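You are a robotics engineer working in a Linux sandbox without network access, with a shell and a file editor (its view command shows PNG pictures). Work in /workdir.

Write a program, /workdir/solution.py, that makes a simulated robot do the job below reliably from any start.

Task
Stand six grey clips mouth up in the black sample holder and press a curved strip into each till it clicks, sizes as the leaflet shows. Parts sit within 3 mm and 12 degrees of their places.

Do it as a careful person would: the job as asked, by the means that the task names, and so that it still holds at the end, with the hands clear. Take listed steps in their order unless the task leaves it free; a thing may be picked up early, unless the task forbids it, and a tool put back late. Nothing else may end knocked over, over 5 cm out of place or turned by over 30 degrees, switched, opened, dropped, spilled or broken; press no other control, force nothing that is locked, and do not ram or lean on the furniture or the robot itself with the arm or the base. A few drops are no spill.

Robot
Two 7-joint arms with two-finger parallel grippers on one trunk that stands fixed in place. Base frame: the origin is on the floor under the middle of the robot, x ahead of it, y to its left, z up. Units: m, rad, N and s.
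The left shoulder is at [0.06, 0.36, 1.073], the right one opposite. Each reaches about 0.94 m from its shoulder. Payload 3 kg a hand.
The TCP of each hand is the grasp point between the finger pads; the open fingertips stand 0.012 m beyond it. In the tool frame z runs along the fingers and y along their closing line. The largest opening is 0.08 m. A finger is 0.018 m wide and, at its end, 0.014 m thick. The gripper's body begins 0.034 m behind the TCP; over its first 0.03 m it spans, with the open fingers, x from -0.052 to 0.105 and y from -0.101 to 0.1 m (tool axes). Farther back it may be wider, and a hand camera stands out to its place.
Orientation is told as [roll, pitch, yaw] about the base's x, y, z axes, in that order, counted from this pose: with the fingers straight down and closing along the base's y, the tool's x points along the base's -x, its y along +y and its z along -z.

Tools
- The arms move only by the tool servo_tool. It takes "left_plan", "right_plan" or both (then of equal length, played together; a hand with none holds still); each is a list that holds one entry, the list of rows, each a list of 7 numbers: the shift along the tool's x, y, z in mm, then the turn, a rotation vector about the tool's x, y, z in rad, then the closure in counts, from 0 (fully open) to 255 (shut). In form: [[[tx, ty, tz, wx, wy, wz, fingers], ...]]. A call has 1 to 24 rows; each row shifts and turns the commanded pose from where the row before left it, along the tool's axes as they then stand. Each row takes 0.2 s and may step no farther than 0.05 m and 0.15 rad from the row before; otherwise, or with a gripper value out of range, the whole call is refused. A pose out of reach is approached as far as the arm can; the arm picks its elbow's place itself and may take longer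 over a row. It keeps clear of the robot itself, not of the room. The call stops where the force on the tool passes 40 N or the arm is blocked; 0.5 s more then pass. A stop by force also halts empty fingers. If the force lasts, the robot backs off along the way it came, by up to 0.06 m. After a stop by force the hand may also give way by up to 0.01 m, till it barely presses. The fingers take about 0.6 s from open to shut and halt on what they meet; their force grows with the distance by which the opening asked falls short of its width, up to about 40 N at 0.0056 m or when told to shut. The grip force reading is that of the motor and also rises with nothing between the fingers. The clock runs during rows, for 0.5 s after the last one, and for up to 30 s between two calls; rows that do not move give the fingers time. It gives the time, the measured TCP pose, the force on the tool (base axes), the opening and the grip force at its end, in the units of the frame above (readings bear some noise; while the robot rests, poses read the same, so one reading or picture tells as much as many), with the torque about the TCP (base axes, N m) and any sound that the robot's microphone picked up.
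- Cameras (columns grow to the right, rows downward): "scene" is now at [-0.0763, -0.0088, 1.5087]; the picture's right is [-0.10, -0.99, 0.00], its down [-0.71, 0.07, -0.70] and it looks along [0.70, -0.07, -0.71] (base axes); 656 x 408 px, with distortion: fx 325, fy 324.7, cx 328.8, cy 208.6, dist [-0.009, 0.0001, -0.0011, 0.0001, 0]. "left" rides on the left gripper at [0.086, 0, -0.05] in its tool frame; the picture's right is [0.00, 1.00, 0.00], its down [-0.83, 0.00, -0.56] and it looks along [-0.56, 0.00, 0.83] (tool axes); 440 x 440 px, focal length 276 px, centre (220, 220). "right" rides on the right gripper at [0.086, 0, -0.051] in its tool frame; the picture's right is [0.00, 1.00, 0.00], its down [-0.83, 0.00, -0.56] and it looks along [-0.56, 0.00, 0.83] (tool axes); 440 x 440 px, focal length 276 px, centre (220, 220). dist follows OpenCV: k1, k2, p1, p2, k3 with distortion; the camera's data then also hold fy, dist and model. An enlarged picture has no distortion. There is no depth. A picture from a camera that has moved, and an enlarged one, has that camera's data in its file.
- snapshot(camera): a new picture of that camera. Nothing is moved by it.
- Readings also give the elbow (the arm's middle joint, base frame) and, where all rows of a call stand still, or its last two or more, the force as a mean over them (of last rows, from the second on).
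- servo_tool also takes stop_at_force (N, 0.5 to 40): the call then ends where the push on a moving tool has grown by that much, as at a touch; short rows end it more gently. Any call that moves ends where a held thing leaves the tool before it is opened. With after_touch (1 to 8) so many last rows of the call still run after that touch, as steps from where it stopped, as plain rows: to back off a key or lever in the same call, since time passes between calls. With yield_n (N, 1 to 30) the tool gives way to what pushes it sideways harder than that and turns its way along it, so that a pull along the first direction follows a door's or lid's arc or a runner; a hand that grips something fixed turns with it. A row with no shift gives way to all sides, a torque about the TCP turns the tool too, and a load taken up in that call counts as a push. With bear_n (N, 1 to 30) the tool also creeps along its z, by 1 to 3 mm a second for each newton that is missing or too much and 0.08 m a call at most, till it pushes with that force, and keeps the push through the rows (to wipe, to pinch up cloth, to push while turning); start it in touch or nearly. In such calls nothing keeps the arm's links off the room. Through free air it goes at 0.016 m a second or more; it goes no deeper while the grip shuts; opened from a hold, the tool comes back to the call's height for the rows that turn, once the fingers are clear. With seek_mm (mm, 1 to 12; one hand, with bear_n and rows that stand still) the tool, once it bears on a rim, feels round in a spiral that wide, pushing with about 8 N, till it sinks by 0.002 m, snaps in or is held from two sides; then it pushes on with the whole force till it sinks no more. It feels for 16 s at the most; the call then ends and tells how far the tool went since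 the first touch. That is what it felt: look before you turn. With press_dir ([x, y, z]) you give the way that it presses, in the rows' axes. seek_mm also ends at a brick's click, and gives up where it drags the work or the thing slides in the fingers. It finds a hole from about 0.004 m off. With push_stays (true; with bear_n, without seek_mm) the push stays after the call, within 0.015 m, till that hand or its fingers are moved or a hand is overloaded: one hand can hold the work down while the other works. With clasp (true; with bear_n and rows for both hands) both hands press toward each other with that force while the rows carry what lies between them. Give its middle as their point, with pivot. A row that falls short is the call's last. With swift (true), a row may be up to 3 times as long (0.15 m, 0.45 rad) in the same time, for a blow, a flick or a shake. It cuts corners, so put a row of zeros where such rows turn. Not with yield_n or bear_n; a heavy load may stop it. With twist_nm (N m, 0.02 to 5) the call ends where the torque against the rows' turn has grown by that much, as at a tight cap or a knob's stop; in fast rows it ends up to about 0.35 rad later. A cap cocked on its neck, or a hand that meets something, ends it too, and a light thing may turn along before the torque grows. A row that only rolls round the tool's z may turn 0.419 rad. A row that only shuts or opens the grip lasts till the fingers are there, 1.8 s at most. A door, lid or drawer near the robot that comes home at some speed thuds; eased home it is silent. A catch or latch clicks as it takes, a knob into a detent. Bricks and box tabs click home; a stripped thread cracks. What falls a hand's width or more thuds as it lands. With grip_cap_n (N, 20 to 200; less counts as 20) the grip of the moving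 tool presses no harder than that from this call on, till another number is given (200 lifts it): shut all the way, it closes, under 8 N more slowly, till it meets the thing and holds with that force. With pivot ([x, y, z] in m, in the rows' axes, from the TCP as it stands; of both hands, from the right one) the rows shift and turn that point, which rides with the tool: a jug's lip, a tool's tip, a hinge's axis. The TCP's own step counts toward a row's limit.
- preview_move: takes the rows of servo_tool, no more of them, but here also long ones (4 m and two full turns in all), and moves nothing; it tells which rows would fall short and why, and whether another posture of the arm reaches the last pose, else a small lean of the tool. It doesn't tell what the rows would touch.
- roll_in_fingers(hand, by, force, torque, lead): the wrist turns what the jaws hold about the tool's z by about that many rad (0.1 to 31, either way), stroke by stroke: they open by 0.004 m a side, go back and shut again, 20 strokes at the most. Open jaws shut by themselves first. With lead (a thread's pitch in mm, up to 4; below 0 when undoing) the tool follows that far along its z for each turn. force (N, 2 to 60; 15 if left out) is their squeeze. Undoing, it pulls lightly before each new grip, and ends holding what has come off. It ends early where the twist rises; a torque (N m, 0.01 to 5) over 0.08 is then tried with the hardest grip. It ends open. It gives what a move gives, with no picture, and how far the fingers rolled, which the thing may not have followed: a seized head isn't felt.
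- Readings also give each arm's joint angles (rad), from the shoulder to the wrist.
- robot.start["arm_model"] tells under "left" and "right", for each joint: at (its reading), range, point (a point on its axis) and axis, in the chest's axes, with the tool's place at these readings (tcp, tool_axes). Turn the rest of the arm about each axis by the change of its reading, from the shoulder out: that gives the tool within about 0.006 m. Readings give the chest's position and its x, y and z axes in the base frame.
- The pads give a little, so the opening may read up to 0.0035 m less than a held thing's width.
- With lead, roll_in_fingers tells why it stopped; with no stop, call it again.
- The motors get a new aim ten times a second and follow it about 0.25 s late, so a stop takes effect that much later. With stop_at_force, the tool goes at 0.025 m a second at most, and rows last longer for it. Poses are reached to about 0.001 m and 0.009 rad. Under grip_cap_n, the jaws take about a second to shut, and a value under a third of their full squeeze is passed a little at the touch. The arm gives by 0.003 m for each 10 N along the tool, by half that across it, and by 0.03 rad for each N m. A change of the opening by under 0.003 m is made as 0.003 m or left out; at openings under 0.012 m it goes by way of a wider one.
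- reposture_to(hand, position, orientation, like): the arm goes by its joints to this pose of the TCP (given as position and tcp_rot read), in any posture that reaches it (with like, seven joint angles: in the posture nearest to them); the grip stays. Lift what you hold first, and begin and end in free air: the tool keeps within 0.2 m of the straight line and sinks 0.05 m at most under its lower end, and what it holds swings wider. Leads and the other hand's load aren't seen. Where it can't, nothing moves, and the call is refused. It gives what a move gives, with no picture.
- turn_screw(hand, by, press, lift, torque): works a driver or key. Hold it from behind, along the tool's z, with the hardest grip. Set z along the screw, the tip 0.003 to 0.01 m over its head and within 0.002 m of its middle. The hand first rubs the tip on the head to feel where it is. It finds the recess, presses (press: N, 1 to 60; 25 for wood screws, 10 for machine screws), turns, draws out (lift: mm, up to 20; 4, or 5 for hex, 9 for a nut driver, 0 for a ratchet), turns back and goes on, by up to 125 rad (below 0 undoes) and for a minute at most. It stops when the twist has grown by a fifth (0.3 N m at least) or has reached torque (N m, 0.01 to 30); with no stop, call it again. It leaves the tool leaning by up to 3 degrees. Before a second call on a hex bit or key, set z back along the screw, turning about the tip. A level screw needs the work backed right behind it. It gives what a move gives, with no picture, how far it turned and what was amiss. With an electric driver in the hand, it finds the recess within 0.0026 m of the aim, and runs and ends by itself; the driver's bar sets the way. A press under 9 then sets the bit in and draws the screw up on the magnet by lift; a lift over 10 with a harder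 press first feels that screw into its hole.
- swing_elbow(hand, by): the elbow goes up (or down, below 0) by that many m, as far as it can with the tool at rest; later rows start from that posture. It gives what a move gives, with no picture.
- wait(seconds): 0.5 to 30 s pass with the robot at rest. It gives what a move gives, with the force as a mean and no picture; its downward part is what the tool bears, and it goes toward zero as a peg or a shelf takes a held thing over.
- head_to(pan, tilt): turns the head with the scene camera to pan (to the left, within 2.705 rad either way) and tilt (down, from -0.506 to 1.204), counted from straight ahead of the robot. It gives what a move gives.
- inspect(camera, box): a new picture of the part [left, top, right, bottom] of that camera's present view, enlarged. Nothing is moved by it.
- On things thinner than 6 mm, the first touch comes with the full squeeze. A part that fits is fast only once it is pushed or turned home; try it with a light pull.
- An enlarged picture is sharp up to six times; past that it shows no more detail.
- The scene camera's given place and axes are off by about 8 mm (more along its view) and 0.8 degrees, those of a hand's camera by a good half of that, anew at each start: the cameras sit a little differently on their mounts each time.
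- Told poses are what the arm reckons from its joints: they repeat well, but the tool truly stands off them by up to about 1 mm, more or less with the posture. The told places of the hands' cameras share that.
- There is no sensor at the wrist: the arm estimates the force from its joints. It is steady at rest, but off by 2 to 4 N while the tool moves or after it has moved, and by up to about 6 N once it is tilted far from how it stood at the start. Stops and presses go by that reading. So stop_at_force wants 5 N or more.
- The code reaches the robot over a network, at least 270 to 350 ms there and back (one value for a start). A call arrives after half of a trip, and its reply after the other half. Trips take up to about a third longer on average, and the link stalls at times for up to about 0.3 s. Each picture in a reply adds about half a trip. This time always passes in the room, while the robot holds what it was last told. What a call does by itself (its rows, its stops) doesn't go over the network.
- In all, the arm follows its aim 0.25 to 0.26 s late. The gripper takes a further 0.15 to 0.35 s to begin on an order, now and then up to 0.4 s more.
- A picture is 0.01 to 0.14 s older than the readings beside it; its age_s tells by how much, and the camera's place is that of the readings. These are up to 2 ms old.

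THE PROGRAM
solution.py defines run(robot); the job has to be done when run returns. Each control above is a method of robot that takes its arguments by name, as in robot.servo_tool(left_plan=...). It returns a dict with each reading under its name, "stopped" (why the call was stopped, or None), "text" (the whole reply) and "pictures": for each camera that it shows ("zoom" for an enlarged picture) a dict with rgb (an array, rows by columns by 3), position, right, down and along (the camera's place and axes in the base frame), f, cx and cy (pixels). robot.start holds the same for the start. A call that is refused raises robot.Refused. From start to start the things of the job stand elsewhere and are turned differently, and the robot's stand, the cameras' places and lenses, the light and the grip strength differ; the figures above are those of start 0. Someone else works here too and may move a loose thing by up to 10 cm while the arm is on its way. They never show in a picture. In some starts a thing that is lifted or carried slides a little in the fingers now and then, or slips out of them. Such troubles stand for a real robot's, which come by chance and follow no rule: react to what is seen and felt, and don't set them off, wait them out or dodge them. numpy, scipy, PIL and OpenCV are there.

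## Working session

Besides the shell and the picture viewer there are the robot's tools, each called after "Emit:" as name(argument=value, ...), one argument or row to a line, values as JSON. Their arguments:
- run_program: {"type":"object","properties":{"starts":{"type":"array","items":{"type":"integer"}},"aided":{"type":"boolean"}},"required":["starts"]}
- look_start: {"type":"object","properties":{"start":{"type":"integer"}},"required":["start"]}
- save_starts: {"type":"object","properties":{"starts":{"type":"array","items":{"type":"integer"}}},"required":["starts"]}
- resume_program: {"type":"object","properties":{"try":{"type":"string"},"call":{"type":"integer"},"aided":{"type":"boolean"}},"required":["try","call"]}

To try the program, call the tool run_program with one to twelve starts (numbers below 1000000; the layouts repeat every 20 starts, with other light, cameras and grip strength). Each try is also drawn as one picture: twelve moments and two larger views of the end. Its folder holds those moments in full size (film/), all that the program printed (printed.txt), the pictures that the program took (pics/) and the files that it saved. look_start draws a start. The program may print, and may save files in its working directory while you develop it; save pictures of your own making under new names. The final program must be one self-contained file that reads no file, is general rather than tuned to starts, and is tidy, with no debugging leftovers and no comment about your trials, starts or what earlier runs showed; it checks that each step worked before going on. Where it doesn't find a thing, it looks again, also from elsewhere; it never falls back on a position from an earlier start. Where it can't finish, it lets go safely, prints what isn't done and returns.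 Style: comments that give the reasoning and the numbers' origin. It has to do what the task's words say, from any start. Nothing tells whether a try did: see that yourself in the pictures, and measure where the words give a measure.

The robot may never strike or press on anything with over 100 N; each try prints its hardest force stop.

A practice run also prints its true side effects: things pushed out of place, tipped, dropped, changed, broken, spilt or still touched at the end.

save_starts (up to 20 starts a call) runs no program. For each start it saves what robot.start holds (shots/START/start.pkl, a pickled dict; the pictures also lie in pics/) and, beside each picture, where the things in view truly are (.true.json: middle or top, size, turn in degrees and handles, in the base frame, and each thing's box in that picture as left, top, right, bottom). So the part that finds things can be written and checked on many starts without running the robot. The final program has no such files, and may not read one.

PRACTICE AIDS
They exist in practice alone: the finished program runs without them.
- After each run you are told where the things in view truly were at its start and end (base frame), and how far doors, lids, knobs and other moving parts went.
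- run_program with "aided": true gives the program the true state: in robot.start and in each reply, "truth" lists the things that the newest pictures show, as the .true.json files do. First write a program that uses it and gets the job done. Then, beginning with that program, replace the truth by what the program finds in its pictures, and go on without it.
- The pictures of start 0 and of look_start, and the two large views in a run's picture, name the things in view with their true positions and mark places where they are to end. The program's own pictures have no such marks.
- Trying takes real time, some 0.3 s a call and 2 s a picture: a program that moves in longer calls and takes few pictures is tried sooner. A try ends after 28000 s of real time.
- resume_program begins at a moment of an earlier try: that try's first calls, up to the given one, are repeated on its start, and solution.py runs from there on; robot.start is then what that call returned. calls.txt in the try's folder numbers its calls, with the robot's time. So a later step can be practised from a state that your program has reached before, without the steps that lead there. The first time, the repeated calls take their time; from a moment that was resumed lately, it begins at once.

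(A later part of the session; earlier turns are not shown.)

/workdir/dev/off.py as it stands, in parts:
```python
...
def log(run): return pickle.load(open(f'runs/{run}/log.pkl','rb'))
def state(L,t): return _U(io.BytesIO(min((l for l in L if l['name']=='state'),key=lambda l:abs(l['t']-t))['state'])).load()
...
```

```bash
cd /workdir; cat src/g_survey.py src/i_job.py
```

```text
# ---------------------------------------------------------------------------
# Finding the parts
# ---------------------------------------------------------------------------

RACK_LEAN = 3.0  # degrees that a strip leans in its slot, the way it bends


def grey_patches(bench, pictures):
    """Points where the pictures show the parts' bluish grey, the largest patches first.

    In log(green / red) the parts lie about 0.05 above the holder and racks, the mat 0.45 above, its border
    0.45 below. Thin seams between those colours are too narrow to count. The holder's flanks mirror the mat
    in the parts' tint, but are darker than its top.
    """
    holder, top = placed(bench.holder, HOLDER.solid), placed(bench.holder, boxes((-23, 17, -114, 114, -0.1, 0)))
    logs = [np.log(cv2.GaussianBlur(picture.rgb, (0, 0), 1.5) + 4) for picture in pictures]
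    colours = [np.dstack([log[..., 0], log[..., 1] - log[..., 0]]) for log in logs]
    black = np.median(np.vstack([colour[picture.covered_by(top)] for colour, picture in zip(colours, pictures)]), 0)
    patches = []
    for picture, colour in zip(pictures, colours):
        light, tint = (colour - black).transpose(2, 0, 1)
        points = picture.on_plane(np.indices(tint.shape)[::-1].transpose(1, 2, 0), bench.height + 5)
        pixel_size = np.linalg.norm(points[len(points) // 2, -1] - points[len(points) // 2, 0]) / tint.shape[1]
        least = np.where(picture.covered_by(grown(bench.fixtures, 1.5)), 0.022, -0.2)
        flank = picture.covered_by(grown(holder, 1.5)) & ~picture.covered_by(top) & (light < 0.1)
        known = np.vstack([grown(solid_of(bench.parts), 2.5), grown(picture.blockers, 2)])
        mask = (tint > least) & (tint < 0.3) & bench.covers(points, 8) & ~flank & ~picture.covered_by(known)
        for blob in blobs(opened(mask, 2 * int(1.3 / pixel_size) + 1)):
            if (area := len(blob) * pixel_size ** 2) > 14:  # a quarter of a clip's smallest side
                patches.append((area, points[blob[:, 1], blob[:, 0]].mean(0)))
    return [point for _, point in sorted(patches, key=lambda patch: -patch[0])]


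def settled(bench, part):
    """Take the fit's noise (up to 4 degrees and 3 mm) out of a part's pose: it rests on the table or the holder."""
    up = part.frame[:3, :3] @ part.rest[1]
    if up[2] > np.cos(np.radians(4)):
        part.frame = turned(part.frame, part.shape.middle, np.degrees(np.cross(up, UP)) @ part.frame[:3, :3])
    for height in (bench.height, bench.height + HOLDER_HEIGHT):
        if -3.5 < part.bottom - height < 2.5:
            part.frame = raised(part.frame, height - part.bottom)
    return part


def plausible(bench, match):
    """Whether enough of a part is seen, in a place where it can be.

    In two close pictures even a short strip gathers twice the evidence asked here. A part rests on something between
    the table and the sockets' tops, and a clip that stands in a socket still has over half of its edges outside.
    """
    part = Part(match.shape, match.frame)
    return (match.evidence > 45 and match.support > FOUND
            and -3 < part.bottom - bench.height < 25 and clearance(part.solid, bench.obstacles()) < 5
            and inside(apply(match.frame, match.shape.points), bench.things()).mean() < 0.6)


def match_parts(bench, shapes, pictures, spot, leaning):
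    """Try the shapes at the spot in steps of 15 degrees, on their rests or leaning in any way.

    Then the best match's doubles are tried, for as long as that gains more than a fit's scatter.
    """
    heights, angles = np.linspace(-1, 1, 180), np.arange(180) * np.pi * (3 - np.sqrt(5))  # an even net on a ball
    net = np.c_[np.sqrt(1 - heights ** 2)[:, None] * np.c_[np.cos(angles), np.sin(angles)], heights]
    views, matches = [lenient(picture, shrink=3) for picture in pictures], []
    for shape in shapes:
        poses = [resting(shape, up, np.zeros(3)) for up in (net if leaning else [up for _, up in shape.rests])]
        guesses = [pose(spot, turn(z=yaw)) @ each for yaw in range(0, 360, 15) for each in poses]
        guesses = search(shape, guesses, views, 11 + 0.4 * shape.radius, shrink=3)[:16 if leaning else 8]
        found = recognise(shape, guesses, pictures, 2, slack=8, tries=len(guesses))
        beaten = -np.inf
        while (best := max(found, key=lambda match: match.evidence)).evidence > beaten + 5:
            beaten, guesses = best.evidence, [best.frame @ double for double in shape.doubles]
            found += recognise(shape, guesses, pictures, 0.4 * shape.radius, slack=8, tries=len(guesses))
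        matches += found
    return [match for match in matches if plausible(bench, match)]


def examine(worker, point, shapes):
    """Look at a point from more and more sides till one part in one pose clearly fits best. Gives it, or None.

    A clip's sides differ by a few ribs only, which are worth an evidence of about 30.
    """
    bench, pictures, part = worker.bench, [], None
    on_fixture = inside(point[None], grown(bench.fixtures, 6))[0]
    spot = np.r_[point[:2], bench.height + HOLDER_HEIGHT * on_fixture]
    reach = max(shape.radius for shape in shapes)
    for yaw in (0, 70, -50, 130, 35):
        if not worker.view(spot + 5 * UP, yaw):
            continue
        pictures.append(worker.arm.close_up(spot + 5 * UP, 1.3 * reach + 12, bench.things()))
        pictures[-1].known = grown(solid_of(bench.parts), 1.5)  # or a neighbour with more edges would be found again
        if len(pictures) < 2:
            continue
        matches = match_parts(bench, shapes, pictures, spot, leaning=False)
        if not any(match.support > SURE for match in matches):
            matches += match_parts(bench, shapes, pictures, spot, leaning=True)
        if not matches:
            if len(pictures) > 2:
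                return None
            continue
        best = max(matches, key=lambda match: match.evidence)
        part = settled(bench, Part(best.shape, best.frame))
        spot = np.r_[part.middle[:2], part.bottom]
        rivals = [match for match in matches
                  if match.shape is not best.shape or angle_between(match.frame, best.frame) > 30]
        if best.support > SURE and all(match.evidence < best.evidence - 30 for match in rivals):
            break
    return part


def read_row(worker, row, feet, slack, yaws=(0, -35)):
    """Which strip, if any, stands at each of these frames along the rack or the holder, seen from two sides.

    One that has toppled can pass for another size, but then its foot is found farther off than the 4 mm of error.
    """
    bench, views = worker.bench, []
    blockers = bench.things([part for part in bench.parts if part.shape is not CLIP])
    for yaw in yaws:
        worker.travel(worker.arm.aimed_at(apply(row, [15, 0, 25]), 260, bench.yaw + yaw, 0))
        views.append([worker.arm.close_up(apply(foot, [14, 0, 24]), 38, blockers) for foot in feet])
    matches = [max((match for shape in STRIPS for match in recognise(shape, [foot], pictures, 5, slack)),
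                   key=lambda match: match.evidence) for foot, pictures in zip(feet, zip(*views))]
    return [match.shape if match.support > FOUND and distance_between(match.frame, foot) < 8 else None
            for match, foot in zip(matches, feet)]


def read_rack(worker):
    """Tell the size of the strip in each slot of the rack that isn't known."""
    bench = worker.bench
    slots = [bench.strip_rack @ pose([0, y, 0], turn(y=RACK_LEAN)) for y in ROW]
    slots = [slot for slot in slots if all(distance_between(part.frame, slot) > 8 for part in bench.parts)]
    for slot, shape in zip(slots, read_row(worker, bench.strip_rack, slots, slack=2)):
        if shape in missing(bench, STRIPS):
            bench.parts.append(Part(shape, slot, slot))


def missing(bench, shapes):
    """Those of the shapes of which not all parts are known."""
    known, needed = [part.shape for part in bench.parts], [shape for shape, _ in bench.steps]
    return [shape for shape in shapes if known.count(shape) < needed.count(shape)]


def survey(worker):
    """Find the parts that are not yet known, looking from up to three places.

    The table is taken in eight enlarged tiles. The largest grey patches are examined first, so once three of them
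    have held nothing, another place is a better hope than the smaller ones.
    """
    bench, arm = worker.bench, worker.arm
    (front, right), (back, left) = bench.limits
    if missing(bench, STRIPS):
        read_rack(worker)
    for side, yaw in ((0, 0), (50, -25), (-50, 25)):
        if not missing(bench, SHAPES):
            return
        middle = bench.spot((front + back) / 2 + 40, (left + right) / 2 + side)
        if not worker.get_to(arm.aimed_at(middle, 410, bench.yaw + yaw, 15)):
            continue
        tiles = [arm.close_up(bench.spot(x, y), 95)
                 for x in (front + 70, back - 70) for y in np.linspace(right + 75, left - 75, 4)]
        points, count = grey_patches(bench, tiles), len(bench.parts)
        for kind in ([CLIP], STRIPS + PAIRS):
            duds = []
            for point in points:
                if not missing(bench, kind) or len(duds) == 3:
                    break
                just_found = inside(point[None], grown(solid_of(bench.parts[count:]), 9))[0]
                if just_found or any(np.linalg.norm(point - dud) < 9 for dud in duds):
                    continue
                part = examine(worker, point, missing(bench, kind))
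                if part and all(np.linalg.norm(part.middle - other.middle) > 4 for other in bench.parts):
                    bench.parts.append(part)
                else:
                    duds.append(point)


# ---------------------------------------------------------------------------
# The job
# ---------------------------------------------------------------------------

MOST_PUSH = 38.0                    # N; the arm stops itself at 40
MOST_MOVES, MOST_FAILURES = 36, 15  # for one step; a part that has fallen badly takes four moves, and may fall again


def mouth_down(picture, frame):
    """Whether the clip at this frame is the other way up. While a clip lies flat, its two ends look alike."""
    as_known, turned_over = (evidence(edge_hits(CLIP, fit(CLIP, each, [picture], np.ones(6), (3, 2, 2)), [picture]))
                             for each in (frame, turned(frame, CLIP.middle, (0, 180, 0))))
    return turned_over > as_known


class Job:
    def __init__(self, robot):
        self.robot, self.arm = robot, Arm(robot, 'right')
        self.bench = self.worker = self.planner = None
        self.unsure = True  # whether there may be parts that are not known

    def prepare(self):
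        idle = Arm(self.robot, 'left')
        idle.go(np.array([400, 420, max(idle.aim[2], 1050), 0, 0, 0]))  # before its own shoulder, out of the way
        self.bench = find_bench(self.robot, self.arm)
        self.worker, self.planner = Worker(self.arm, self.bench), Planner(self.arm, self.bench)

    def look_at(self, index, height, radius, subjects):
        """A close picture over a socket. It is tied to the socket, which takes out the arm's and camera's errors."""
        socket = self.bench.socket(index)
        picture = self.arm.close_up(apply(socket, height * UP), radius, self.bench.things(subjects))
        blockers = picture.blockers
        picture.blockers = np.vstack([self.arm.fingers, solid_of(self.bench.parts)])
        picture = tied(picture, SOCKET, socket)
        if support(edge_hits(SOCKET, socket, [picture])) < SEEN:
            raise Setback('the socket is not to be seen')
        picture.blockers = blockers
        return picture

    def feel_foot(self, index):
        """Stand the held part on the holder before or behind the socket, to learn how far it reaches below the hand."""
        bench, worker, part = self.bench, self.worker, self.worker.part
        places = [pose(bench.holder[:3, 0] * x) @ bench.goal(part.shape, index) for x in (-16, 14)]
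        place = max(places, key=lambda place: min(worker.gap([stance_of(raised(place, 4) @ worker.grip.tool)]), 1))
        worker.travel(stance_of(raised(place, 12) @ worker.grip.tool))
        if worker.lower(22) > 21:
            raise Setback(f'the {part.shape.name} is not felt in the fingers')
        self.arm.shift(-1.5 * UP)  # the stop has backed off a little
        part.frame = worker.held_frame
        worker.note_held(raised(part.frame, bench.holder[2, 3] - part.bottom))

    def hover(self, index, target, subjects):
        """Bring the held part over its socket and see how it truly sits in the fingers. Gives the picture.

        A picture leaves open where along the line of sight the part is; the height found by touch settles that.
        Between the pads it can only have slid or twisted about the closing line. If it has by much, it is not
        where the picture shows it well, so the whole is done again.
        """
        worker, part = self.worker, self.worker.part
        line, twist = worker.grip.pinch.line, part.shape.twist
        for _ in range(3):
            self.feel_foot(index)
            worker.travel(stance_of(target @ worker.grip.tool))
            part.frame = worker.held_frame
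            bottom = part.bottom
            picture = self.look_at(index, bottom - self.bench.holder[2, 3], 21, [part, *subjects])
            guesses = [pose(x * self.bench.holder[:3, 0]) @ turned(part.frame, worker.grip.tool[:3, 3], angle * line)
                       for x in range(-6, 7, 3) for angle in range(-twist, twist + 1, 5)]
            spread = np.r_[np.full(3, 2.0), 0.4 * (1 - abs(line)) + (0.01 + twist / 5) * abs(line)]
            quality, part.frame = locate(part.shape, guesses, [picture], 4, spread, tries=6)
            if quality < GLIMPSED:
                raise Setback(f'the {part.shape.name} is not seen in the fingers')
            worker.note_held(slid(part.frame, part.frame[:3, 3], picture.eye, bottom - part.bottom))
            if abs(difference(target, part.frame)).max() < 5:
                break
        return picture

    def seen_fitted(self, part, index, picture):
        """Whether the picture shows the part at its goal, within about the task's limits. Notes where exactly it is."""
        goal = self.bench.goal(part.shape, index)
        quality, frame = locate(part.shape, [goal], [picture], 3, [1, 1, 1, 3, 3, 3])
        part.frame = slid(frame, apply(frame, part.shape.middle), picture.eye, goal[2, 3] - frame[2, 3])
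        error = abs(difference(goal, frame))
        return quality > SEEN and error[:3].max() < 3.5 and error[3:].max() < CLIP_LEAN

    def push_down(self, force):
        """Push harder step by step, up to this force or till a click is heard. Tells whether one is.

        The arm gives sideways under the push, by up to 4 mm. Each step takes that back, to keep the push straight.
        """
        arm, start = self.arm, self.arm.tool[:2, 3]
        for _ in range(16):
            if arm.force[2] > force or arm.shift([*(start - arm.tool[:2, 3]), -2], step=1.2) or arm.heard_snap:
                break
        return arm.heard_snap

    def leave_fitted(self, index):
        """Let go of the part at its goal. Tells whether it is seen to stay there.

        A stop at a touch backs off by a millimetre. From there a clip with a strip in it can spring out of its socket,
        so it is first pushed to the floor again.
        """
        part = self.worker.part
        if part.shape is not CLIP:
            self.push_down(SEEK_PUSH)
        part.frame = self.bench.goal(part.shape, index)
        self.worker.release(25)
        picture = self.look_at(index, min(part.shape.middle[2], 16), min(part.shape.radius + 9, 30), [part])
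        return self.seen_fitted(part, index, picture)

    def review(self):
        """Check that the fitted strips stand in their places. One not seen there from any side has come out."""
        bench = self.bench
        doubtful = bench.fitted_strips()
        for yaws in ((0, -35), (15, 45)):
            if doubtful:
                shapes = read_row(self.worker, bench.holder, [part.frame for part in doubtful], 4, yaws)
                doubtful = [part for part, shape in zip(doubtful, shapes) if shape is not STRIPS[part.socket // 2]]
        for part in doubtful:
            bench.lose_pair(part.socket)

    def stand_clip(self, index):
        """Measure the held clip, bare or with its strip, against its socket and stand it in there."""
        worker, clip = self.worker, self.worker.part
        goal = self.bench.goal(clip.shape, index)
        for _ in range(4):
            picture = self.hover(index, raised(goal, SOCKET_HEIGHT + 4), [])
            if clip.shape is CLIP and mouth_down(picture, clip.frame):
                raise Setback('the clip is held mouth down')
            tool = raised(goal, SOCKET_HEIGHT + 2) @ worker.grip.tool
            self.arm.go(stance_of(tool))
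            worker.align(tool, inverse(worker.grip.tool)[:3, 3], np.array([0.55, 0.55, 1.2]))
            if worker.sink(goal, 3):
                if not self.leave_fitted(index):
                    raise Setback('the clip does not stand as it should')
                clip.socket = index
                return
        raise Setback('the clip does not go into its socket')

    def enter_clip(self, mouth, roll):
        """Thread the held strip into the mouth (a frame). Tells whether it got down to the catch.

        The slot is only 0.3 mm wider than the strip, less than the arm's scatter. So the strip is rolled, one
        corner dips in and slides up to its guide, and then the other drops in. The clip's slotted face is 4 mm
        taller than the band across its back. The strip is laid against that face, which leads it past the band.
        The steps are (towards the band, along the slot, over the mouth, roll); the catch is 10 mm down.
        """
        worker, arm = self.worker, self.arm

        def tool(x, y, z, angle=0):
            return mouth @ pose([x, y * np.sign(roll), z], turn(x=angle)) @ worker.grip.tool

        def feel(*steps):
            arm.follow([stance_of(tool(*step)) + trim for step in steps], step=1.5, stop_at_force=TOUCH + 2)
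            return mouth[2, 3] - worker.held_frame[2, 3]

        start = tool(0.3, 1, 3, roll)
        arm.go(stance_of(start), step=4)
        worker.align(start, inverse(worker.grip.tool)[:3, 3], np.array([0.55, 0.55, 1]))
        trim = arm.aim - stance_of(start)
        if all(feel((0.3, before, -1.5, roll), (0.3, after, -1.5, roll), (0.3, after, -3.5, roll)) < 1.5
               for before, after in ((1, -1.5), (-1.5, -2.5))):
            return False
        feel((0.3, 0, -3.5), (-1, 0, -3.5))
        if feel((-1, 0, -8)) < 6 and feel((-2, 0, -3.5), (-2, 0, -8)) < 6:
            return False
        return feel((-0.3, 0, -8), (-0.3, 0, -18)) > 9.9

    def press_strip(self, index):
        """Thread the held strip into its clip and press it home. If need be, shift it or lead with the other corner."""
        bench, worker = self.bench, self.worker
        strip, clip, socket = worker.part, bench.fitted(index, clip=True), bench.socket(index)
        for roll, offset in ((7, 0), (7, 0.5), (-7, 0), (-7, -0.5)):
            # From 9 mm over the clip, the strip's end is seen clear of the holder's back edge.
            picture = self.hover(index, raised(socket, CLIP.size[2] + 9), [clip])
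            picture.blockers = np.vstack([picture.blockers, strip.solid])
            if not self.seen_fitted(clip, index, picture):
                bench.parts.remove(clip)
                raise Setback('the clip is no longer in its socket')
            mouth = pose(apply(clip.frame, [0, offset, CLIP.size[2]]), socket[:3, :3])
            if self.enter_clip(mouth, roll) and (self.arm.heard_snap or self.push_down(MOST_PUSH)):
                strip.socket = index  # it has clicked, so pulling at it again would lift the clip out
                if not self.leave_fitted(index):
                    self.review()
                return
            worker.check_load()
            self.arm.follow([at_height(self.arm.aim, self.arm.tool[2, 3] + 16)], step=3)
        raise Setback('the strip does not click into its clip')

    def choose(self, shape, goal, failures):
        """(part, grip, place) of the next move. Parts in the way of the row go first, lying ones last.

        After repeated failures the fingers get more room, where that can be had. If no part can be gripped,
        one is pushed out of its corner, and all are looked for anew.
        """
        bench = self.bench
        row = placed(bench.holder, boxes((-16, 16, -120, 120, 4, 40)))
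        parts = sorted(bench.loose(shape), key=lambda part: (part.rest[0], np.linalg.norm(part.middle - goal[:3, 3])))
        parts = [part for part in parts if clearance(part.solid, row) < 0] or parts
        for slack, part in itertools.product(sorted({1.5 * min(failures, 3), 0}, reverse=True), parts):
            if move := self.planner.next_move(part, goal, slack):
                return part, *move
        stances = next(filter(None, map(self.planner.nudge_for, parts)), None)
        bench.parts = [part for part in bench.parts if part not in parts]
        if stances:
            self.worker.nudge(*stances)
        raise Setback(f'no {shape.name} is found that the hand can take')

    def advance(self, shape, index, failures):
        """Move one part a step towards this socket."""
        bench, worker, goal = self.bench, self.worker, self.bench.goal(shape, index)
        if self.unsure or not bench.loose(shape):
            survey(worker)
            self.unsure = False
        part, grip, place = self.choose(shape, goal, failures)
        try:
            worker.pick(part, grip)
            if place is not goal:
                worker.put(place)
                if shape is not CLIP:  # it may have bounced, and its ends are best told apart on the bare mat
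                    bench.parts.remove(part)
                    self.unsure = True
            elif shape in STRIPS:
                self.press_strip(index)
            else:
                self.stand_clip(index)
        except (Setback, self.robot.Refused):
            self.let_go()
            if part.socket is None:
                bench.parts.remove(part)
            raise
        if not self.undone():
            self.review()

    def let_go(self):
        """Free the hand. What it holds goes back to its slot or to a free place; failing that, straight down."""
        worker, arm, part = self.worker, self.arm, self.worker.part
        arm.follow([at_height(arm.aim, arm.tool[2, 3] + 15)], step=5)
        if worker.loaded and part.slot is not None:
            with contextlib.suppress(Setback, self.robot.Refused):
                worker.put_back()
        if worker.loaded:
            part.frame = worker.held_frame
            with contextlib.suppress(Setback, self.robot.Refused):
                if (place := self.planner.place_for(part, worker.grip, part.rest[1])) is not None:
                    worker.put(place)
        if worker.loaded:
            worker.lower(arm.tool[2, 3] - self.bench.height)
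            worker.release()
        worker.part = worker.grip = None
        arm.set_opening(30)

    def undone(self):
        if self.bench is None:
            return STEPS
        return [(shape, index) for shape, index in self.bench.steps if not self.bench.fitted(index, shape is CLIP)]

    def work(self):
        moves, failures = collections.Counter(), collections.Counter()
        while self.undone() and moves[step := self.undone()[0]] < MOST_MOVES:
            moves[step] += 1
            try:
                self.advance(*step, failures[step])
            except (Setback, self.robot.Refused) as trouble:
                print(f'Setback with the {step[0].name} for place {step[1] + 1}: {trouble}')
                failures[step] += 1
                self.unsure = True
                if failures[step] > MOST_FAILURES:
                    raise

    def withdraw(self):
        if self.bench:
            self.arm.follow([at_height(self.arm.aim, max(self.arm.aim[2], self.bench.height + 220))])


def run(robot):
    job = Job(robot)
    try:
        job.prepare()
        job.work()
    except (Setback, robot.Refused) as trouble:
        print('Stopped:', trouble)
    job.withdraw()
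    for shape, index in job.undone():
        print(f'Not done: the {shape.name} at place {index + 1} from the left.')
```

```bash
cd /workdir; cat dev/off.py dev/res.py dev/x_drop.py dev/x_pair.py mk.sh dev/s.sh; cat /tmp/d.py; ls; ls runs 2>/dev/null | tail; ls dev
```

```text
# offline helpers: exec(open('dev/off.py').read())
import glob,pickle,io,base64,time
for f in sorted(glob.glob('src/[a-z]_*.py')): exec(open(f).read())
np.set_printoptions(precision=2,suppress=True,linewidth=200)
class _U(pickle.Unpickler):
    def persistent_load(self,k): return SHAPES[k[1]] if k[0]=='shape' else None if k[0]=='robot' else globals()[k[1]]
def log(run): return pickle.load(open(f'runs/{run}/log.pkl','rb'))
def state(L,t): return _U(io.BytesIO(min((l for l in L if l['name']=='state'),key=lambda l:abs(l['t']-t))['state'])).load()
def pic(l):
    p=Picture.__new__(Picture); p.told,p.frame,p.focal,p.centre,p.rgb,p.blockers,p.maps=l["told"],l['frame'],l['focal'],l['centre'],l['rgb'].astype(np.float32),l['blockers'],{}; p.known=NOTHING; return p
# usage: res.py run time [extra files]: builds a solution.py that goes on from the state saved at that time
import sys,pickle,base64,subprocess,re
run,t=sys.argv[1],float(sys.argv[2])
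S=min((l for l in pickle.load(open(f'runs/{run}/log.pkl','rb')) if l['name']=='state'),key=lambda l:abs(l['t']-t))
open('/tmp/state.py','w').write(f'''
STATE={base64.b64encode(S['state'])!r}
_jinit=Job.__init__
def _ji(self,robot): self.__dict__.update(load_state(robot,STATE).__dict__); self.worker.__dict__.update(); NOW['t']={S['t']}
Job.__init__=_ji
Job.prepare=lambda self:None
''')
subprocess.run(['./mk.sh','/tmp/state.py',*sys.argv[3:]])
print('state at',S['t'])
L=open(f'runs/{run}/calls.txt').read().split('\n')
for l in L:
    m=re.search(r'([\d.]+) s',l)
    if m and abs(float(m.group(1))-S['t'])<2.5: print(l[:120])

# dev only: make the held part fall once per step, at a share of its first way
MAX_SETBACKS,MAX_TIME=14,3000
import random
DROPPED=set()
def _truth_line(robot,kind):
    try:
        for t in truth(robot) or []:
            if kind in t['name']: say('   truth',{k:(np.round(np.array(v)*1000,1).tolist() if k in('middle','size','top') else v) for k,v in t.items() if k in('name','middle','size','turn','top')})
    except Exception as e: say('no truth',e)
_tr=Worker.travel
def tr(self,goal):
    job=JOB[-1] if JOB else None
    if self.part and job:
        import sys
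        shape,index=job.undone()[0]; key=(shape.name.split()[-1],index); who=sys._getframe(1).f_code.co_name
        if DROPS.get(key)=='hover' and key not in DROPPED:
            if who=='hover': DROPS[key]=random.uniform(0.5,1)
            else: return _tr(self,goal)
        if DROPS.get(key)=='keep' and key not in DROPPED:
            if who=='hover': DROPPED.add(key); raise Setback('injected, still held')
            else: return _tr(self,goal)
        if key in DROPS and key not in DROPPED:
            DROPPED.add(key); legs=next(self.routes(goal)); way=subdivided([self.arm.aim,*sum(legs,[])],3,2)
            if isinstance(DROPS[key],tuple):
                x,y,z,yaw,pitch=DROPS[key]; _tr(self,np.r_[self.bench.spot(x,y)+[0,0,z],yaw,pitch,0])
            else: n=max(1,int(DROPS[key]*(len(way)-1))); self.arm.follow(way[1:n+1:4]+[way[n]])
            say('INJECT drop at',self.held_frame[:3,3]-self.bench.holder[:3,3])
            self.arm.set_opening(self.grip.pinch.width+4); self.arm.set_opening(0)
            raise Setback('injected')
    return _tr(self,goal)
Worker.travel=tr

# dev only: spoil the release of each joined pair once
MAX_SETBACKS,MAX_TIME=14,3500
SPOIL={0:(3,0,6),1:(-60,0,25),2:(0,0,3),3:(-4,0,7),4:(1,0,3.5),5:(42,-10,14)}
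_lf=Job.leave_fitted
def lf(self,index):
    w,a=self.worker,self.arm
    if w.part.shape in STRIPS and index in SPOIL:
        x,y,z=SPOIL.pop(index); home=a.stance
        a.follow([home]); a.shift(z*UP,step=3); a.shift(np.array([x,y,0.]),step=8)
        say('INJECT spoil',index,x,y,z)
        part=w.part; part.frame=self.bench.goal(part.shape,index); w.release(45)
        a.go(at_height(home,a.aim[2]))
        picture=self.look_at(index,min(part.shape.middle[2],16),min(part.shape.radius+9,30),[part])
        return self.seen_fitted(part,index,picture)
    return _lf(self,index)
Job.leave_fitted=lf
#!/bin/sh
cd /workdir; cat src/[a-z]_*.py dev/dbg.py dev/wrap.py $@ > solution.py; python3 -c "import ast;ast.parse(open('solution.py').read())"; python3 -m pyflakes solution.py 2>/dev/null | head
#!/bin/sh
# usage: s.sh RUN [lines]: the moves of a dev run in short
grep -E "INJECT|SETBACK|examine|next_move|nudge|ABORT|passed|SHORT|CONTACT|seen_fitted.*strip" runs/$1/out.txt | awk '/INJECT|SETBACK/{f=1} f' | sed -E 's/examine -> \[[^]]*\] =>/  SEEN/; s/next_move -> .*slack/  MOVE/; s/\([0-9.]*s\)//; s/([0-9]\.[0-9])[0-9]+/\1/g; s/ +/ /g; s/stopped in row//; s/the commanded pose.*//; s/seen_fitted -> (True|False)([^q]*)q.*/FITTED \1\2/; s/ rival.*//' | cut -c1-150 | head -${2:-80}
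Bench.steps=STEPS
MAX_SETBACKS,MAX_TIME=20,3500
DROPS={('strip',0):(-60,40,40,0,-40),('strip',1):(-50,-60,42,60,-42),('strip',2):(-70,0,42,-50,-42),('strip',3):(-60,-90,42,0,-44),('strip',4):(-60,60,44,90,-44),('strip',5):(-60,-40,44,-20,-44)}
dev
mk.sh
old
pics
runs
shots
solution.py
src
start0
t1.py
t2.py
062_start131
063_start127
064_start127
065_start127
066_start127
067_start127
068_start128
069_start127
069_start128
070_start128
c1.pkl
c2.pkl
c3.pkl
cal14.pkl
cases.pkl
clipx.pkl
dbg.py
e1.py
e10.py
e11.py
e12.py
e13.py
e2.py
e3.py
e4.py
e5.py
e6.py
e7.py
e8.py
e9.py
fk.py
ik.py
lane.py
lib0.py
lib1.py
lint.py
m1.py
m10.py
m11.py
m12.py
m13.py
m14.py
m15.py
m16.py
m2.py
m3.py
m4.py
m5.py
m6.py
m7.py
m8.py
m9.py
mc.py
mc2.py
mkcases.py
mont.py
o.sh
off.py
p_lean.py
p_strip.py
pm.py
reg.py
res.py
s.sh
show.py
sub.py
sum.sh
t1.py
t2.py
t3.py
v1.py
v10.py
v11.py
v12.py
v13.py
v14.py
v15.py
v16.py
v17.py
v18.py
v19.py
v2.py
v20.py
v3.py
v4.py
v5.py
v6.py
v7.py
v8.py
v9.py
vis0.py
wrap.py
x0.npy
x_back.py
x_drop.py
x_moving.py
x_pair.py
x_reach.py
x_strips.py
```

```bash
cd /workdir; cat src/[a-z]_*.py > solution.py; python3 dev/lint.py; cp solution.py old/final_070.py; sh dev/s.sh 070_start128 60; cat dev/wrap.py | head -80
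```

```text
unused ['run', '_']
undefined set()
blank lines before ----||def pose(position=(0, 0, 0), rotat
blank lines before ----||def boxes(*spans):|    """The soli
1903 lines
 336.4 INJECT drop at [-46.4 39.9 5. ]
 339.4 SETBACK injected q 0.9
 360.8 SEEN short strip at [506.6 -61.6 744.8] up=[ 0.9 -0.0 -0.3 ] yaw=172 q=0.8/124
 360.8 MOVE 1.5: w=7.4 pick [ 657.0 -154.1 773.7 0.3 -5. -0. ] to GOAL 
 410.8 FITTED True short strip 0 
 410.8 MOVE 0.0: w=7.4 pick [495.9 -60.4 754. 174.4 33.3 0.8] to [ 431.6 -299.8 763.1 -30.0 -76. -0. ] 
 450.8 SETBACK there is no free way for the hand q 0.9
 460.4 SETBACK the right arm was stopped:  21 (right hand): the held thing left the tool; 
 481.9 SEEN short strip at [ 502.8 -178.1 744.8] up=[ 0.9 -0.0 -0.3] yaw=53 q=0.9/125
 481.9 MOVE 1.5: NONE 
 481.9 MOVE 0: w=7.4 pick [ 510.2 -167.7 754.4 234.7 -10.6 -0.4] to [ 478.8 -255.9 753.4 -0.0 -15. 0. ] 
 545.0 SEEN short strip at [ 491.4 -256.7 744.8] up=[ 0.9 -0. -0.2] yaw=-180 q=0.9/140
 545.0 MOVE 1.5: w=7.4 pick [ 504.8 -256.6 753.3 0.2 44.1 -0.0] to [ 429.9 -248.8 762.9 -30.0 -76. -0. ] 
 606.5 SEEN short strip at [ 433.0 -252.0 740.9] up=[-0.9 -0. 0.3] yaw=-30 q=0.8/116
 606.5 MOVE 1.5: w=7.4 pick [ 434.9 -253.1 752.5 -30.1 0. -0. ] to [ 494.3 -255.9 752.5 -0.0 0. 0. ] 
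 654.9 SEEN short strip at [ 491.1 -257.3 740.9] up=[-0.9 -0. 0.3] yaw=-0 q=0.9/130
 654.9 MOVE 1.5: w=7.4 pick [ 500.0 -257.3 753.2 -0.1 43.7 -0. ] to GOAL 
 703.1 FITTED True short strip 1 
 703.1 MOVE 0.0: w=7.4 pick [657.6 -82.1 773.8 0.3 -5. -0. ] to GOAL 
 721.0 INJECT drop at [-59.2 -11.2 8.0]
 724.1 SETBACK injected q 0.9
 748.7 SEEN medium strip at [436.5 -62.7 742.8] up=[-0. 1. -0.] yaw=130 q=0.8/153
 748.7 MOVE 1.5: w=7.4 pick [ 658.2 -190.1 773.0 0.3 3. -0. ] to GOAL 
 798.6 FITTED True medium strip 2 
 798.6 MOVE 0.0: w=46.2 pick [437.6 -63.4 753.3 -19.4 44. -0. ] to [432.0 43.8 742.8 -0.0 -46. -0. ] 
 824.2 INJECT drop at [ -47.6 -113.2 29.9]
 828.1 SETBACK injected q 0.8
 882.5 SEEN medium strip at [ 515.0 -190.9 748.2] up=[ 0.9 0. -0.2] yaw=64 q=0.9/342
 882.5 MOVE 1.5: w=7.4 pick [ 523.3 -173.8 762.9 64.1 36.2 -0.0] to [ 474.5 -105.9 776.6 -0.0 -64. 0. ] 
 950.0 SEEN medium strip at [ 475.6 -108.8 741.6] up=[-0.8 0. 0.5 ] yaw=-176 q=0.9/167
 950.0 MOVE 1.5: NONE 
 950.0 MOVE 0: NONE 
 950.0 nudge_for -> medium strip at [ 475.6 -108.8 741.6] up=[-0.8 0. 0.5 ] yaw=-176 None 
 950.0 SETBACK no medium strip is found that the hand can take q 0.9/167
 989.2 SEEN medium strip at [ 475.3 -109. 741.6] up=[-0.8 0. 0.5 ] yaw=-176 q=0.9/160
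 989.2 MOVE 3.0: NONE 
 989.2 MOVE 0: NONE 
 989.2 nudge_for -> medium strip at [ 475.3 -109. 741.6] up=[-0.8 0. 0.5 ] yaw=-176 None 
 989.2 SETBACK no medium strip is found that the hand can take q 0.9/160
1030.4 SEEN medium strip at [ 475.3 -109.1 741.6] up=[-0.8 0. 0.5 ] yaw=-176 q=0.9/166
1030.4 MOVE 4.5: NONE 
1030.4 MOVE 0: NONE 
1030.4 nudge_for -> medium strip at [ 475.3 -109.1 741.6] up=[-0.8 0. 0.5 ] yaw=-176 None 
1030.4 SETBACK no medium strip is found that the hand can take q 0.9/165
1073.8 SEEN medium strip at [ 475.6 -108.9 741.6] up=[-0.8 0. 0.5 ] yaw=-176 q=0.9/163
1073.8 MOVE 4.5: NONE 
1073.8 MOVE 0: NONE 
1073.8 nudge_for -> medium strip at [ 475.6 -108.9 741.6] up=[-0.8 0. 0.5 ] yaw=-176 None 
1073.8 SETBACK no medium strip is found that the hand can take q 0.9/163
1117.5 SEEN medium strip at [ 475.7 -108.9 741.6] up=[-0.8 0. 0.5 ] yaw=-176 q=0.9/170
1117.5 MOVE 4.5: NONE 
1117.5 MOVE 0: NONE 
1117.5 nudge_for -> medium strip at [ 475.7 -108.9 741.6] up=[-0.8 0. 0.5 ] yaw=-176 None 
1117.5 SETBACK no medium strip is found that the hand can take q 0.9/170
1155.0 SEEN medium strip at [ 475.8 -108.9 741.6] up=[-0.8 0. 0.5 ] yaw=-176 q=0.9/153
1155.0 MOVE 4.5: NONE 
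1155.0 MOVE 0: NONE 
1155.0 nudge_for -> medium strip at [ 475.8 -108.9 741.6] up=[-0.8 0. 0.5 ] yaw=-176 None 
1155.0 SETBACK no medium strip is found that the hand can take q 0.9/153
1200.5 SEEN medium strip at [ 475.5 -109.1 741.6] up=[-0.8 0. 0.5 ] yaw=-176 q=0.9/165

import functools,traceback,time as _time
def _fmt(p): 
    f=p.frame; return f"{p.shape.name} at {p.middle} up={f[2,:3]} yaw={heading(f[:3,0]):.0f}"
def trace(owner,name,before=None,after=None):
    fn=getattr(owner,name) if owner else globals()[name]
    def w(*a,**k):
        if before: say(name,before(*a,**k))
        t0=_time.process_time(); r=fn(*a,**k)
        if after: say(name,'->',after(r,*a,**k),'(%.1fs)'%(_time.process_time()-t0))
        return r
    if owner: setattr(owner,name,w)
    else: globals()[name]=w
trace(None,'examine',after=lambda r,w,p,s:f"{p} => {_fmt(r) if r else None} q={LAST.get('m')}")
_mp=match_parts
def match_parts(bench,shapes,pictures,spot,leaning):
    r=_mp(bench,shapes,pictures,spot,leaning)
    if r:
        m=max(r,key=lambda m:m.evidence); LAST['m']='%.2f/%.0f rival %.0f n=%d%s'%(m.support,m.evidence,max([o.evidence for o in r if angle_between(o.frame,m.frame)>30 or o.shape is not m.shape],default=0),len(pictures),' lean'*leaning)
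        for p in pictures: _mark(tied(p,m.shape,m.frame),m.shape,m.frame,m.support)
    else: LAST['m']='nothing n=%d'%len(pictures)
    return r
trace(None,'read_row',after=lambda r,*a,**k:[m and m.name[0] for m in r])
trace(None,'read_rack',after=lambda r,w:[(p.shape.name[0],int(p.middle[1])) for p in w.bench.parts if p.shape is not CLIP])
trace(None,'find_bench',after=lambda B,r,A:f"{B.holder[:3,3]} yaw {B.yaw:.2f} lim {B.limits.ravel()} mount {A.mount}")
trace(None,'grey_patches',after=lambda r,*a:len(r))
trace(Planner,'next_move',after=lambda r,s,p,g,sl:f"{_fmt(p)} slack {sl}: "+(f"w={r[0].pinch.width} pick {stance_of(p.frame@r[0].tool)} to {'GOAL' if r[1] is g else stance_of(r[1]@r[0].tool)}" if r else 'NONE'))
trace(Worker,'pick',after=lambda r,w,p,g:f"q={LAST['q']} {p.middle} w={w.arm.opening:.1f} dev {difference(g.tool,w.grip.tool)} j {w.arm.reply['right_joint angles']}")
_nh=Worker.note_held
def nh(self,frame):
    import sys
    who=sys._getframe(1).f_code.co_name
    say(who,'moved by',difference(self.held_frame,frame),'free fit',difference(frame,self.part.frame)[:3] if who=='hover' else '','q',LAST['q'],'F',self.arm.force,'w %.1f'%self.arm.opening); _nh(self,frame)
Worker.note_held=nh
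trace(Worker,'align',after=lambda r,w,t,p,tol:apply(t,p)-apply(w.arm.tool,p))
trace(Worker,'lower',after=lambda r,w,d,**k:f"{r:.1f}/{d:.1f} F={w.arm.force}"+foot(w))
def foot(w):
    if not w.part: return ''
    p=apply(inverse(w.bench.holder),w.held_frame[:3,3]); p[1]-=ROW[np.argmin(abs(ROW-p[1]))]; return f" foot {p}"
JOB=[]
_sk=Arm.seek
def sk(self,*a):
    w=JOB[-1].worker; a0=self.aim.copy(); _sk(self,*a); t=self.reply['text']; say('SEEK',foot(w),'F',self.force,'stance',self.stance-a0,'|',t[:t.find('time:')].replace('\n',' ')[:400],[k for k in self.reply if not k.startswith(('left','right'))])
    if w.part: self.close_up(w.held_frame[:3,3],14)
Arm.seek=sk
trace(Job,'push_down',after=lambda r,j,f:f"{r} F={j.arm.force} foot z {j.worker.held_frame[2,3]-j.bench.holder[2,3]:.1f}")
trace(Job,'seen_fitted',after=lambda r,j,p,i,pic:f"{r} {p.shape.name} {i} q={LAST['q']} {difference(j.bench.goal(p.shape,i),p.frame)}")
_cl=Worker.check_load
def cl(self):
    if self.part and not self.holds(self.grip.pinch): say('opening',self.arm.opening,'for',self.grip.pinch.width)
    _cl(self)
Worker.check_load=cl
trace(Planner,'nudge_for',after=lambda r,s,p:f'{_fmt(p)} {r}')
trace(Worker,'nudge',after=lambda r,w,a,b:w.arm.stance)
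_run=run
def run(robot):
    try: _run(robot)
    except Abort as a: say('ABORT',a)
    except Exception: say(traceback.format_exc()); raise
    finally: say('END'); save()

import io,base64
class _P(pickle.Pickler):
    def persistent_id(self,o):
        if isinstance(o,Shape): return ('shape',SHAPES.index(o))
        if o is _P.robot: return ('robot',0)
        if isinstance(o,type) and o.__name__ in ('Job','Arm','Worker','Planner','Bench','Part','Grip','Pinch'): return ('class',o.__name__)
class _U(pickle.Unpickler):
    def persistent_load(self,k): return SHAPES[k[1]] if k[0]=='shape' else _P.robot if k[0]=='robot' else globals()[k[1]]
def dump_state(job):
    _P.robot=job.robot; r=job.arm.reply; job.arm.reply={k:v for k,v in r.items() if k!='pictures'}
    b=io.BytesIO(); _P(b).dump(job); job.arm.reply=r; note('state',state=b.getvalue())
def load_state(robot,data):
    _P.robot=robot; return _U(io.BytesIO(base64.b64decode(data))).load()
_adv=Job.advance
def adv(self,*a):
    JOB[:]=[self]; dump_state(self); say('== STEP',a[0].name,a[1]); return _adv(self,*a)
Job.advance=adv

_fo=Arm.follow
```

```bash
cd /workdir; cat > /tmp/a.py <<'E'
exec(open('dev/off.py').read())
L=log('070_start128')
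import re
print([ (l['name'],round(l['t'],1)) for l in L if 900<l['t']<1000][:60])
J=state(L,951); B=J.bench
print('holder',B.holder[:3,3],B.yaw,'height',B.height,B.limits)
for p in B.parts: print(p.shape.name,p.socket,p.middle)
print(B.fixtures[:,0])
E
python3 /tmp/a.py; grep -n "examine" runs/070_start128/out.txt | tail -20 | cut -c1-250; sed -n 1,60p dev/dbg.py; ls runs/070_start128; grep -i "strip" runs/070_start128/printed.txt | tail
```

```text
[('sight', 902.6), ('state', 927.2), ('read_row', 929.5), ('read_row', 929.5), ('read_row', 929.5), ('read_row', 929.5), ('read_row', 933.4), ('read_row', 933.4), ('read_row', 933.4), ('read_row', 933.4), ('survey', 940.3), ('survey', 940.3), ('survey', 940.3), ('survey', 940.3), ('survey', 940.3), ('survey', 940.3), ('survey', 940.3), ('survey', 940.3), ('examine', 946.5), ('examine', 950.0), ('state', 950.0), ('read_row', 969.3), ('read_row', 969.3), ('read_row', 969.3), ('read_row', 969.3), ('read_row', 973.2), ('read_row', 973.2), ('read_row', 973.2), ('read_row', 973.2), ('survey', 979.4), ('survey', 979.4), ('survey', 979.4), ('survey', 979.4), ('survey', 979.4), ('survey', 979.4), ('survey', 979.4), ('survey', 979.4), ('examine', 985.7), ('examine', 989.2), ('state', 989.2)]
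holder [559.31 -99.93 747.17] -0.057435490007752464 height 739.1724715037508 [[-156.92 -371.11]
 [ 137.35  190.08]]
long strip None [671.75 -10.08 769.32]
long strip None [ 672.44 -118.08  769.32]
short strip 0 [565.39  -9.58 765.27]
medium strip 2 [570.48 -82.24 768.35]
clip 0 [558.88  -9.76 754.12]
clip 1 [559.33 -45.52 754.12]
clip 2 [559.14 -82.28 754.12]
clip 4 [ 559.25 -154.2   754.12]
clip 3 [ 559.42 -117.75  754.12]
clip 5 [ 559.26 -190.08  754.12]
short strip 1 [565.57 -45.54 765.27]
[[ 556.31  -99.92  743.17]
 [ 559.4    -9.93  750.07]
 [ 559.37  -45.93  750.07]
 [ 559.33  -81.93  750.07]
 [ 559.29 -117.93  750.07]
 [ 559.26 -153.93  750.07]
 [ 559.22 -189.93  750.07]
 [ 559.44   27.57  741.17]
 [ 559.18 -227.43  741.17]
 [ 559.44   29.07  745.17]
 [ 559.18 -228.93  745.17]
 [ 474.28 -100.42  742.17]
 [ 474.04  -10.42  748.07]
 [ 474.14  -46.42  748.07]
 [ 474.23  -82.42  748.07]
 [ 474.33 -118.42  748.07]
 [ 474.42 -154.42  748.07]
 [ 474.52 -190.42  748.08]
 [ 653.96 -100.2   742.17]
 [ 653.38  -10.2   748.67]
 [ 653.61  -46.2   748.67]
 [ 653.84  -82.2   748.67]
 [ 654.07 -118.2   748.67]
 [ 654.3  -154.2   748.67]
 [ 654.53 -190.2   748.67]]
105: 545.0 examine -> [ 492.85 -255.84  744.17] => short strip at [ 491.41 -256.75  744.81] up=[ 0.96 -0.   -0.29] yaw=-180 q=0.94/140 rival 77 n=2 (7.3s)
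120: 606.5 examine -> [ 432.65 -251.54  744.17] => short strip at [ 433.09 -252.07  740.95] up=[-0.93 -0.    0.38] yaw=-30 q=0.87/116 rival 0 n=2 (4.0s)
133: 654.9 examine -> [ 489.34 -257.24  744.17] => short strip at [ 491.18 -257.33  740.95] up=[-0.93 -0.    0.38] yaw=-0 q=0.91/130 rival 57 n=2 (3.4s)
176: 748.7 examine -> [444.64 -57.24 744.17] => medium strip at [436.59 -62.77 742.87] up=[-0.  1. -0.] yaw=130 q=0.88/153 rival 0 n=2 (4.0s)
218: 882.5 examine -> [ 514.36 -190.65  744.17] => medium strip at [ 515.09 -190.98  748.28] up=[ 0.97  0.   -0.23] yaw=64 q=0.92/342 rival 177 n=4 (29.2s)
232: 950.0 examine -> [ 481.6  -107.32  744.17] => medium strip at [ 475.63 -108.85  741.64] up=[-0.86  0.    0.5 ] yaw=-176 q=0.95/167 rival 60 n=2 (4.4s)
241: 989.2 examine -> [ 481.7  -107.51  744.17] => medium strip at [ 475.32 -109.    741.64] up=[-0.86  0.    0.5 ] yaw=-176 q=0.94/160 rival 83 n=2 (3.4s)
250:1030.4 examine -> [ 481.65 -107.08  744.17] => medium strip at [ 475.37 -109.1   741.64] up=[-0.86  0.    0.5 ] yaw=-176 q=0.95/166 rival 75 n=2 (4.7s)
259:1073.8 examine -> [ 481.57 -107.22  744.17] => medium strip at [ 475.67 -108.97  741.64] up=[-0.86  0.    0.5 ] yaw=-176 q=0.94/163 rival 83 n=2 (8.4s)
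268:1117.5 examine -> [ 481.87 -107.18  744.17] => medium strip at [ 475.71 -108.96  741.64] up=[-0.86  0.    0.5 ] yaw=-176 q=0.96/170 rival 78 n=2 (3.4s)
277:1155.0 examine -> [ 481.72 -107.3   744.17] => medium strip at [ 475.81 -108.98  741.64] up=[-0.86  0.    0.5 ] yaw=-176 q=0.92/153 rival 83 n=2 (4.5s)
286:1200.5 examine -> [ 481.93 -107.38  744.17] => medium strip at [ 475.53 -109.18  741.64] up=[-0.86  0.    0.5 ] yaw=-176 q=0.95/165 rival 88 n=2 (4.5s)
295:1243.4 examine -> [ 481.63 -107.44  744.17] => medium strip at [ 475.62 -109.02  741.64] up=[-0.86  0.    0.5 ] yaw=-176 q=0.94/168 rival 61 n=2 (4.3s)
304:1283.8 examine -> [ 481.62 -107.34  744.17] => medium strip at [ 475.3  -109.27  741.64] up=[-0.86  0.    0.5 ] yaw=-176 q=0.94/161 rival 55 n=2 (3.9s)
313:1323.5 examine -> [ 481.77 -107.53  744.17] => medium strip at [ 475.63 -109.23  741.64] up=[-0.86  0.    0.5 ] yaw=-176 q=0.96/170 rival 84 n=2 (3.2s)
322:1358.8 examine -> [ 481.54 -107.58  744.17] => medium strip at [ 475.73 -109.12  741.64] up=[-0.86  0.    0.5 ] yaw=-176 q=0.95/167 rival 82 n=2 (2.6s)
331:1396.3 examine -> [ 481.35 -107.81  744.17] => medium strip at [ 475.81 -109.04  741.64] up=[-0.86  0.    0.5 ] yaw=-176 q=0.92/154 rival 80 n=2 (3.4s)
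340:1433.6 examine -> [ 481.43 -107.72  744.17] => medium strip at [ 475.44 -109.27  741.64] up=[-0.86  0.    0.5 ] yaw=-176 q=0.96/170 rival 69 n=2 (2.7s)
349:1467.3 examine -> [ 481.81 -107.54  744.17] => medium strip at [ 475.47 -109.29  741.64] up=[-0.86  0.    0.5 ] yaw=-176 q=0.95/167 rival 60 n=2 (2.4s)
358:1502.2 examine -> [ 481.59 -107.32  744.17] => medium strip at [ 475.48 -109.03  741.64] up=[-0.86  0.    0.5 ] yaw=-176 q=0.95/166 rival 73 n=2 (4.2s)
import pickle
LOG=[]
OUT=open('out.txt','w')
np.set_printoptions(suppress=True,linewidth=200,precision=2)
NOW={'t':0,'setbacks':0}
LAST={'q':None}
class Abort(BaseException): pass
MAX_SETBACKS,MAX_TIME=5,2200
def say(*a): print('%6.1f'%NOW['t'],*a,file=OUT,flush=True)
def note(name,**kw): LOG.append(dict(name=name,t=NOW['t'],**kw))
_enlarge=Arm.enlarge
def _enl(self,*a,**k):
    import sys
    p=_enlarge(self,*a,**k); f=sys._getframe(1)
    while f.f_code.co_name in("close_up","<listcomp>","<genexpr>","view","look_at","w"): f=f.f_back
    p.entry=dict(name=f.f_code.co_name,t=NOW['t'],side=self.side,rgb=p.rgb.astype(np.uint8),told=p.told,frame=p.frame,focal=p.focal,centre=p.centre,blockers=p.blockers,drawn=[],tool=self.tool,opening=self.opening,text='',fits=[])
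    LOG.append(p.entry); return p
Arm.enlarge=_enl
_read=Arm._read
def _rd(self,reply):
    _read(self,reply); NOW['t']=reply['time']
    if reply.get('stopped'): say('STOP',self.side,self.tool[:3,3],self.force,reply['stopped'][30:95])
    for ln in reply['text'].split('\n'):
        if 'leant' in ln or 'touch' in ln and 'since' not in ln: say('CONTACT',ln,self.stance if hasattr(self,'aim') else '')
    if reply.get('heard'): say('HEARD',reply['heard'])
    if NOW['t']>MAX_TIME: raise Abort('time')
Arm._read=_rd
_reaches=Arm.reaches
def _rch(self,stances):
    r=_reaches(self,stances)
    if not r: say('unreachable',np.round(stances[-1]))
    return r
Arm.reaches=_rch
def _mark(p,shape,frame,q):
    if hasattr(p,'entry'):
        p.entry['drawn']=p.entry['drawn'][-3:]+[p.outline(shape,frame)[1]]; p.entry['text']+=' %.2f'%q; p.entry['frame']=p.frame
        p.entry['fits'].append((getattr(shape,'name','thing'),frame,p.frame,p.blockers))
_locate=locate
def locate(shape,frames,pictures,*a,**k):
    r=_locate(shape,frames,pictures,*a,**k); LAST['q']=round(float(r[0]),2)
    for p in pictures: _mark(p,shape,r[1],r[0])
    return r
_recognise=recognise
def recognise(shape,frames,pictures,*a,**k):
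    r=_recognise(shape,frames,pictures,*a,**k); m=max(r,key=lambda m:m.evidence)
    LAST['q']='%.2f/%.0f rival %.0f n=%d'%(m.support,m.evidence,max([o.evidence for o in r if angle_between(o.frame,m.frame)>30],default=0),len(pictures))
    for p in pictures: _mark(tied(p,shape,m.frame),shape,m.frame,m.support)
    return r
_init=Setback.__init__
def _si(self,*a):
    _init(self,*a); say('SETBACK',*a,'q',LAST['q']); NOW['setbacks']+=1
    if NOW['setbacks']>=MAX_SETBACKS: raise Abort('setbacks')
Setback.__init__=_si
def save(): pickle.dump(LOG,open('log.pkl','wb'))
def truth(robot):
    T=robot.snapshot(camera='scene').get('truth'); return T['things'] if isinstance(T,dict) else T

_go=Arm.go
def _g(self,*stances,**k):
    try: return _go(self,*stances,**k)
calls.txt
film
film.png
log.pkl
out.txt
pics
printed.txt
solution.py
Setback with the medium strip for place 4: no medium strip is found that the hand can take
Setback with the medium strip for place 4: no medium strip is found that the hand can take
Setback with the medium strip for place 4: no medium strip is found that the hand can take
Setback with the medium strip for place 4: no medium strip is found that the hand can take
Setback with the medium strip for place 4: no medium strip is found that the hand can take
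Setback with the medium strip for place 4: no medium strip is found that the hand can take
Setback with the medium strip for place 4: no medium strip is found that the hand can take
Setback with the medium strip for place 4: no medium strip is found that the hand can take
Setback with the medium strip for place 4: no medium strip is found that the hand can take
Setback with the medium strip for place 4: no medium strip is found that the hand can take
```

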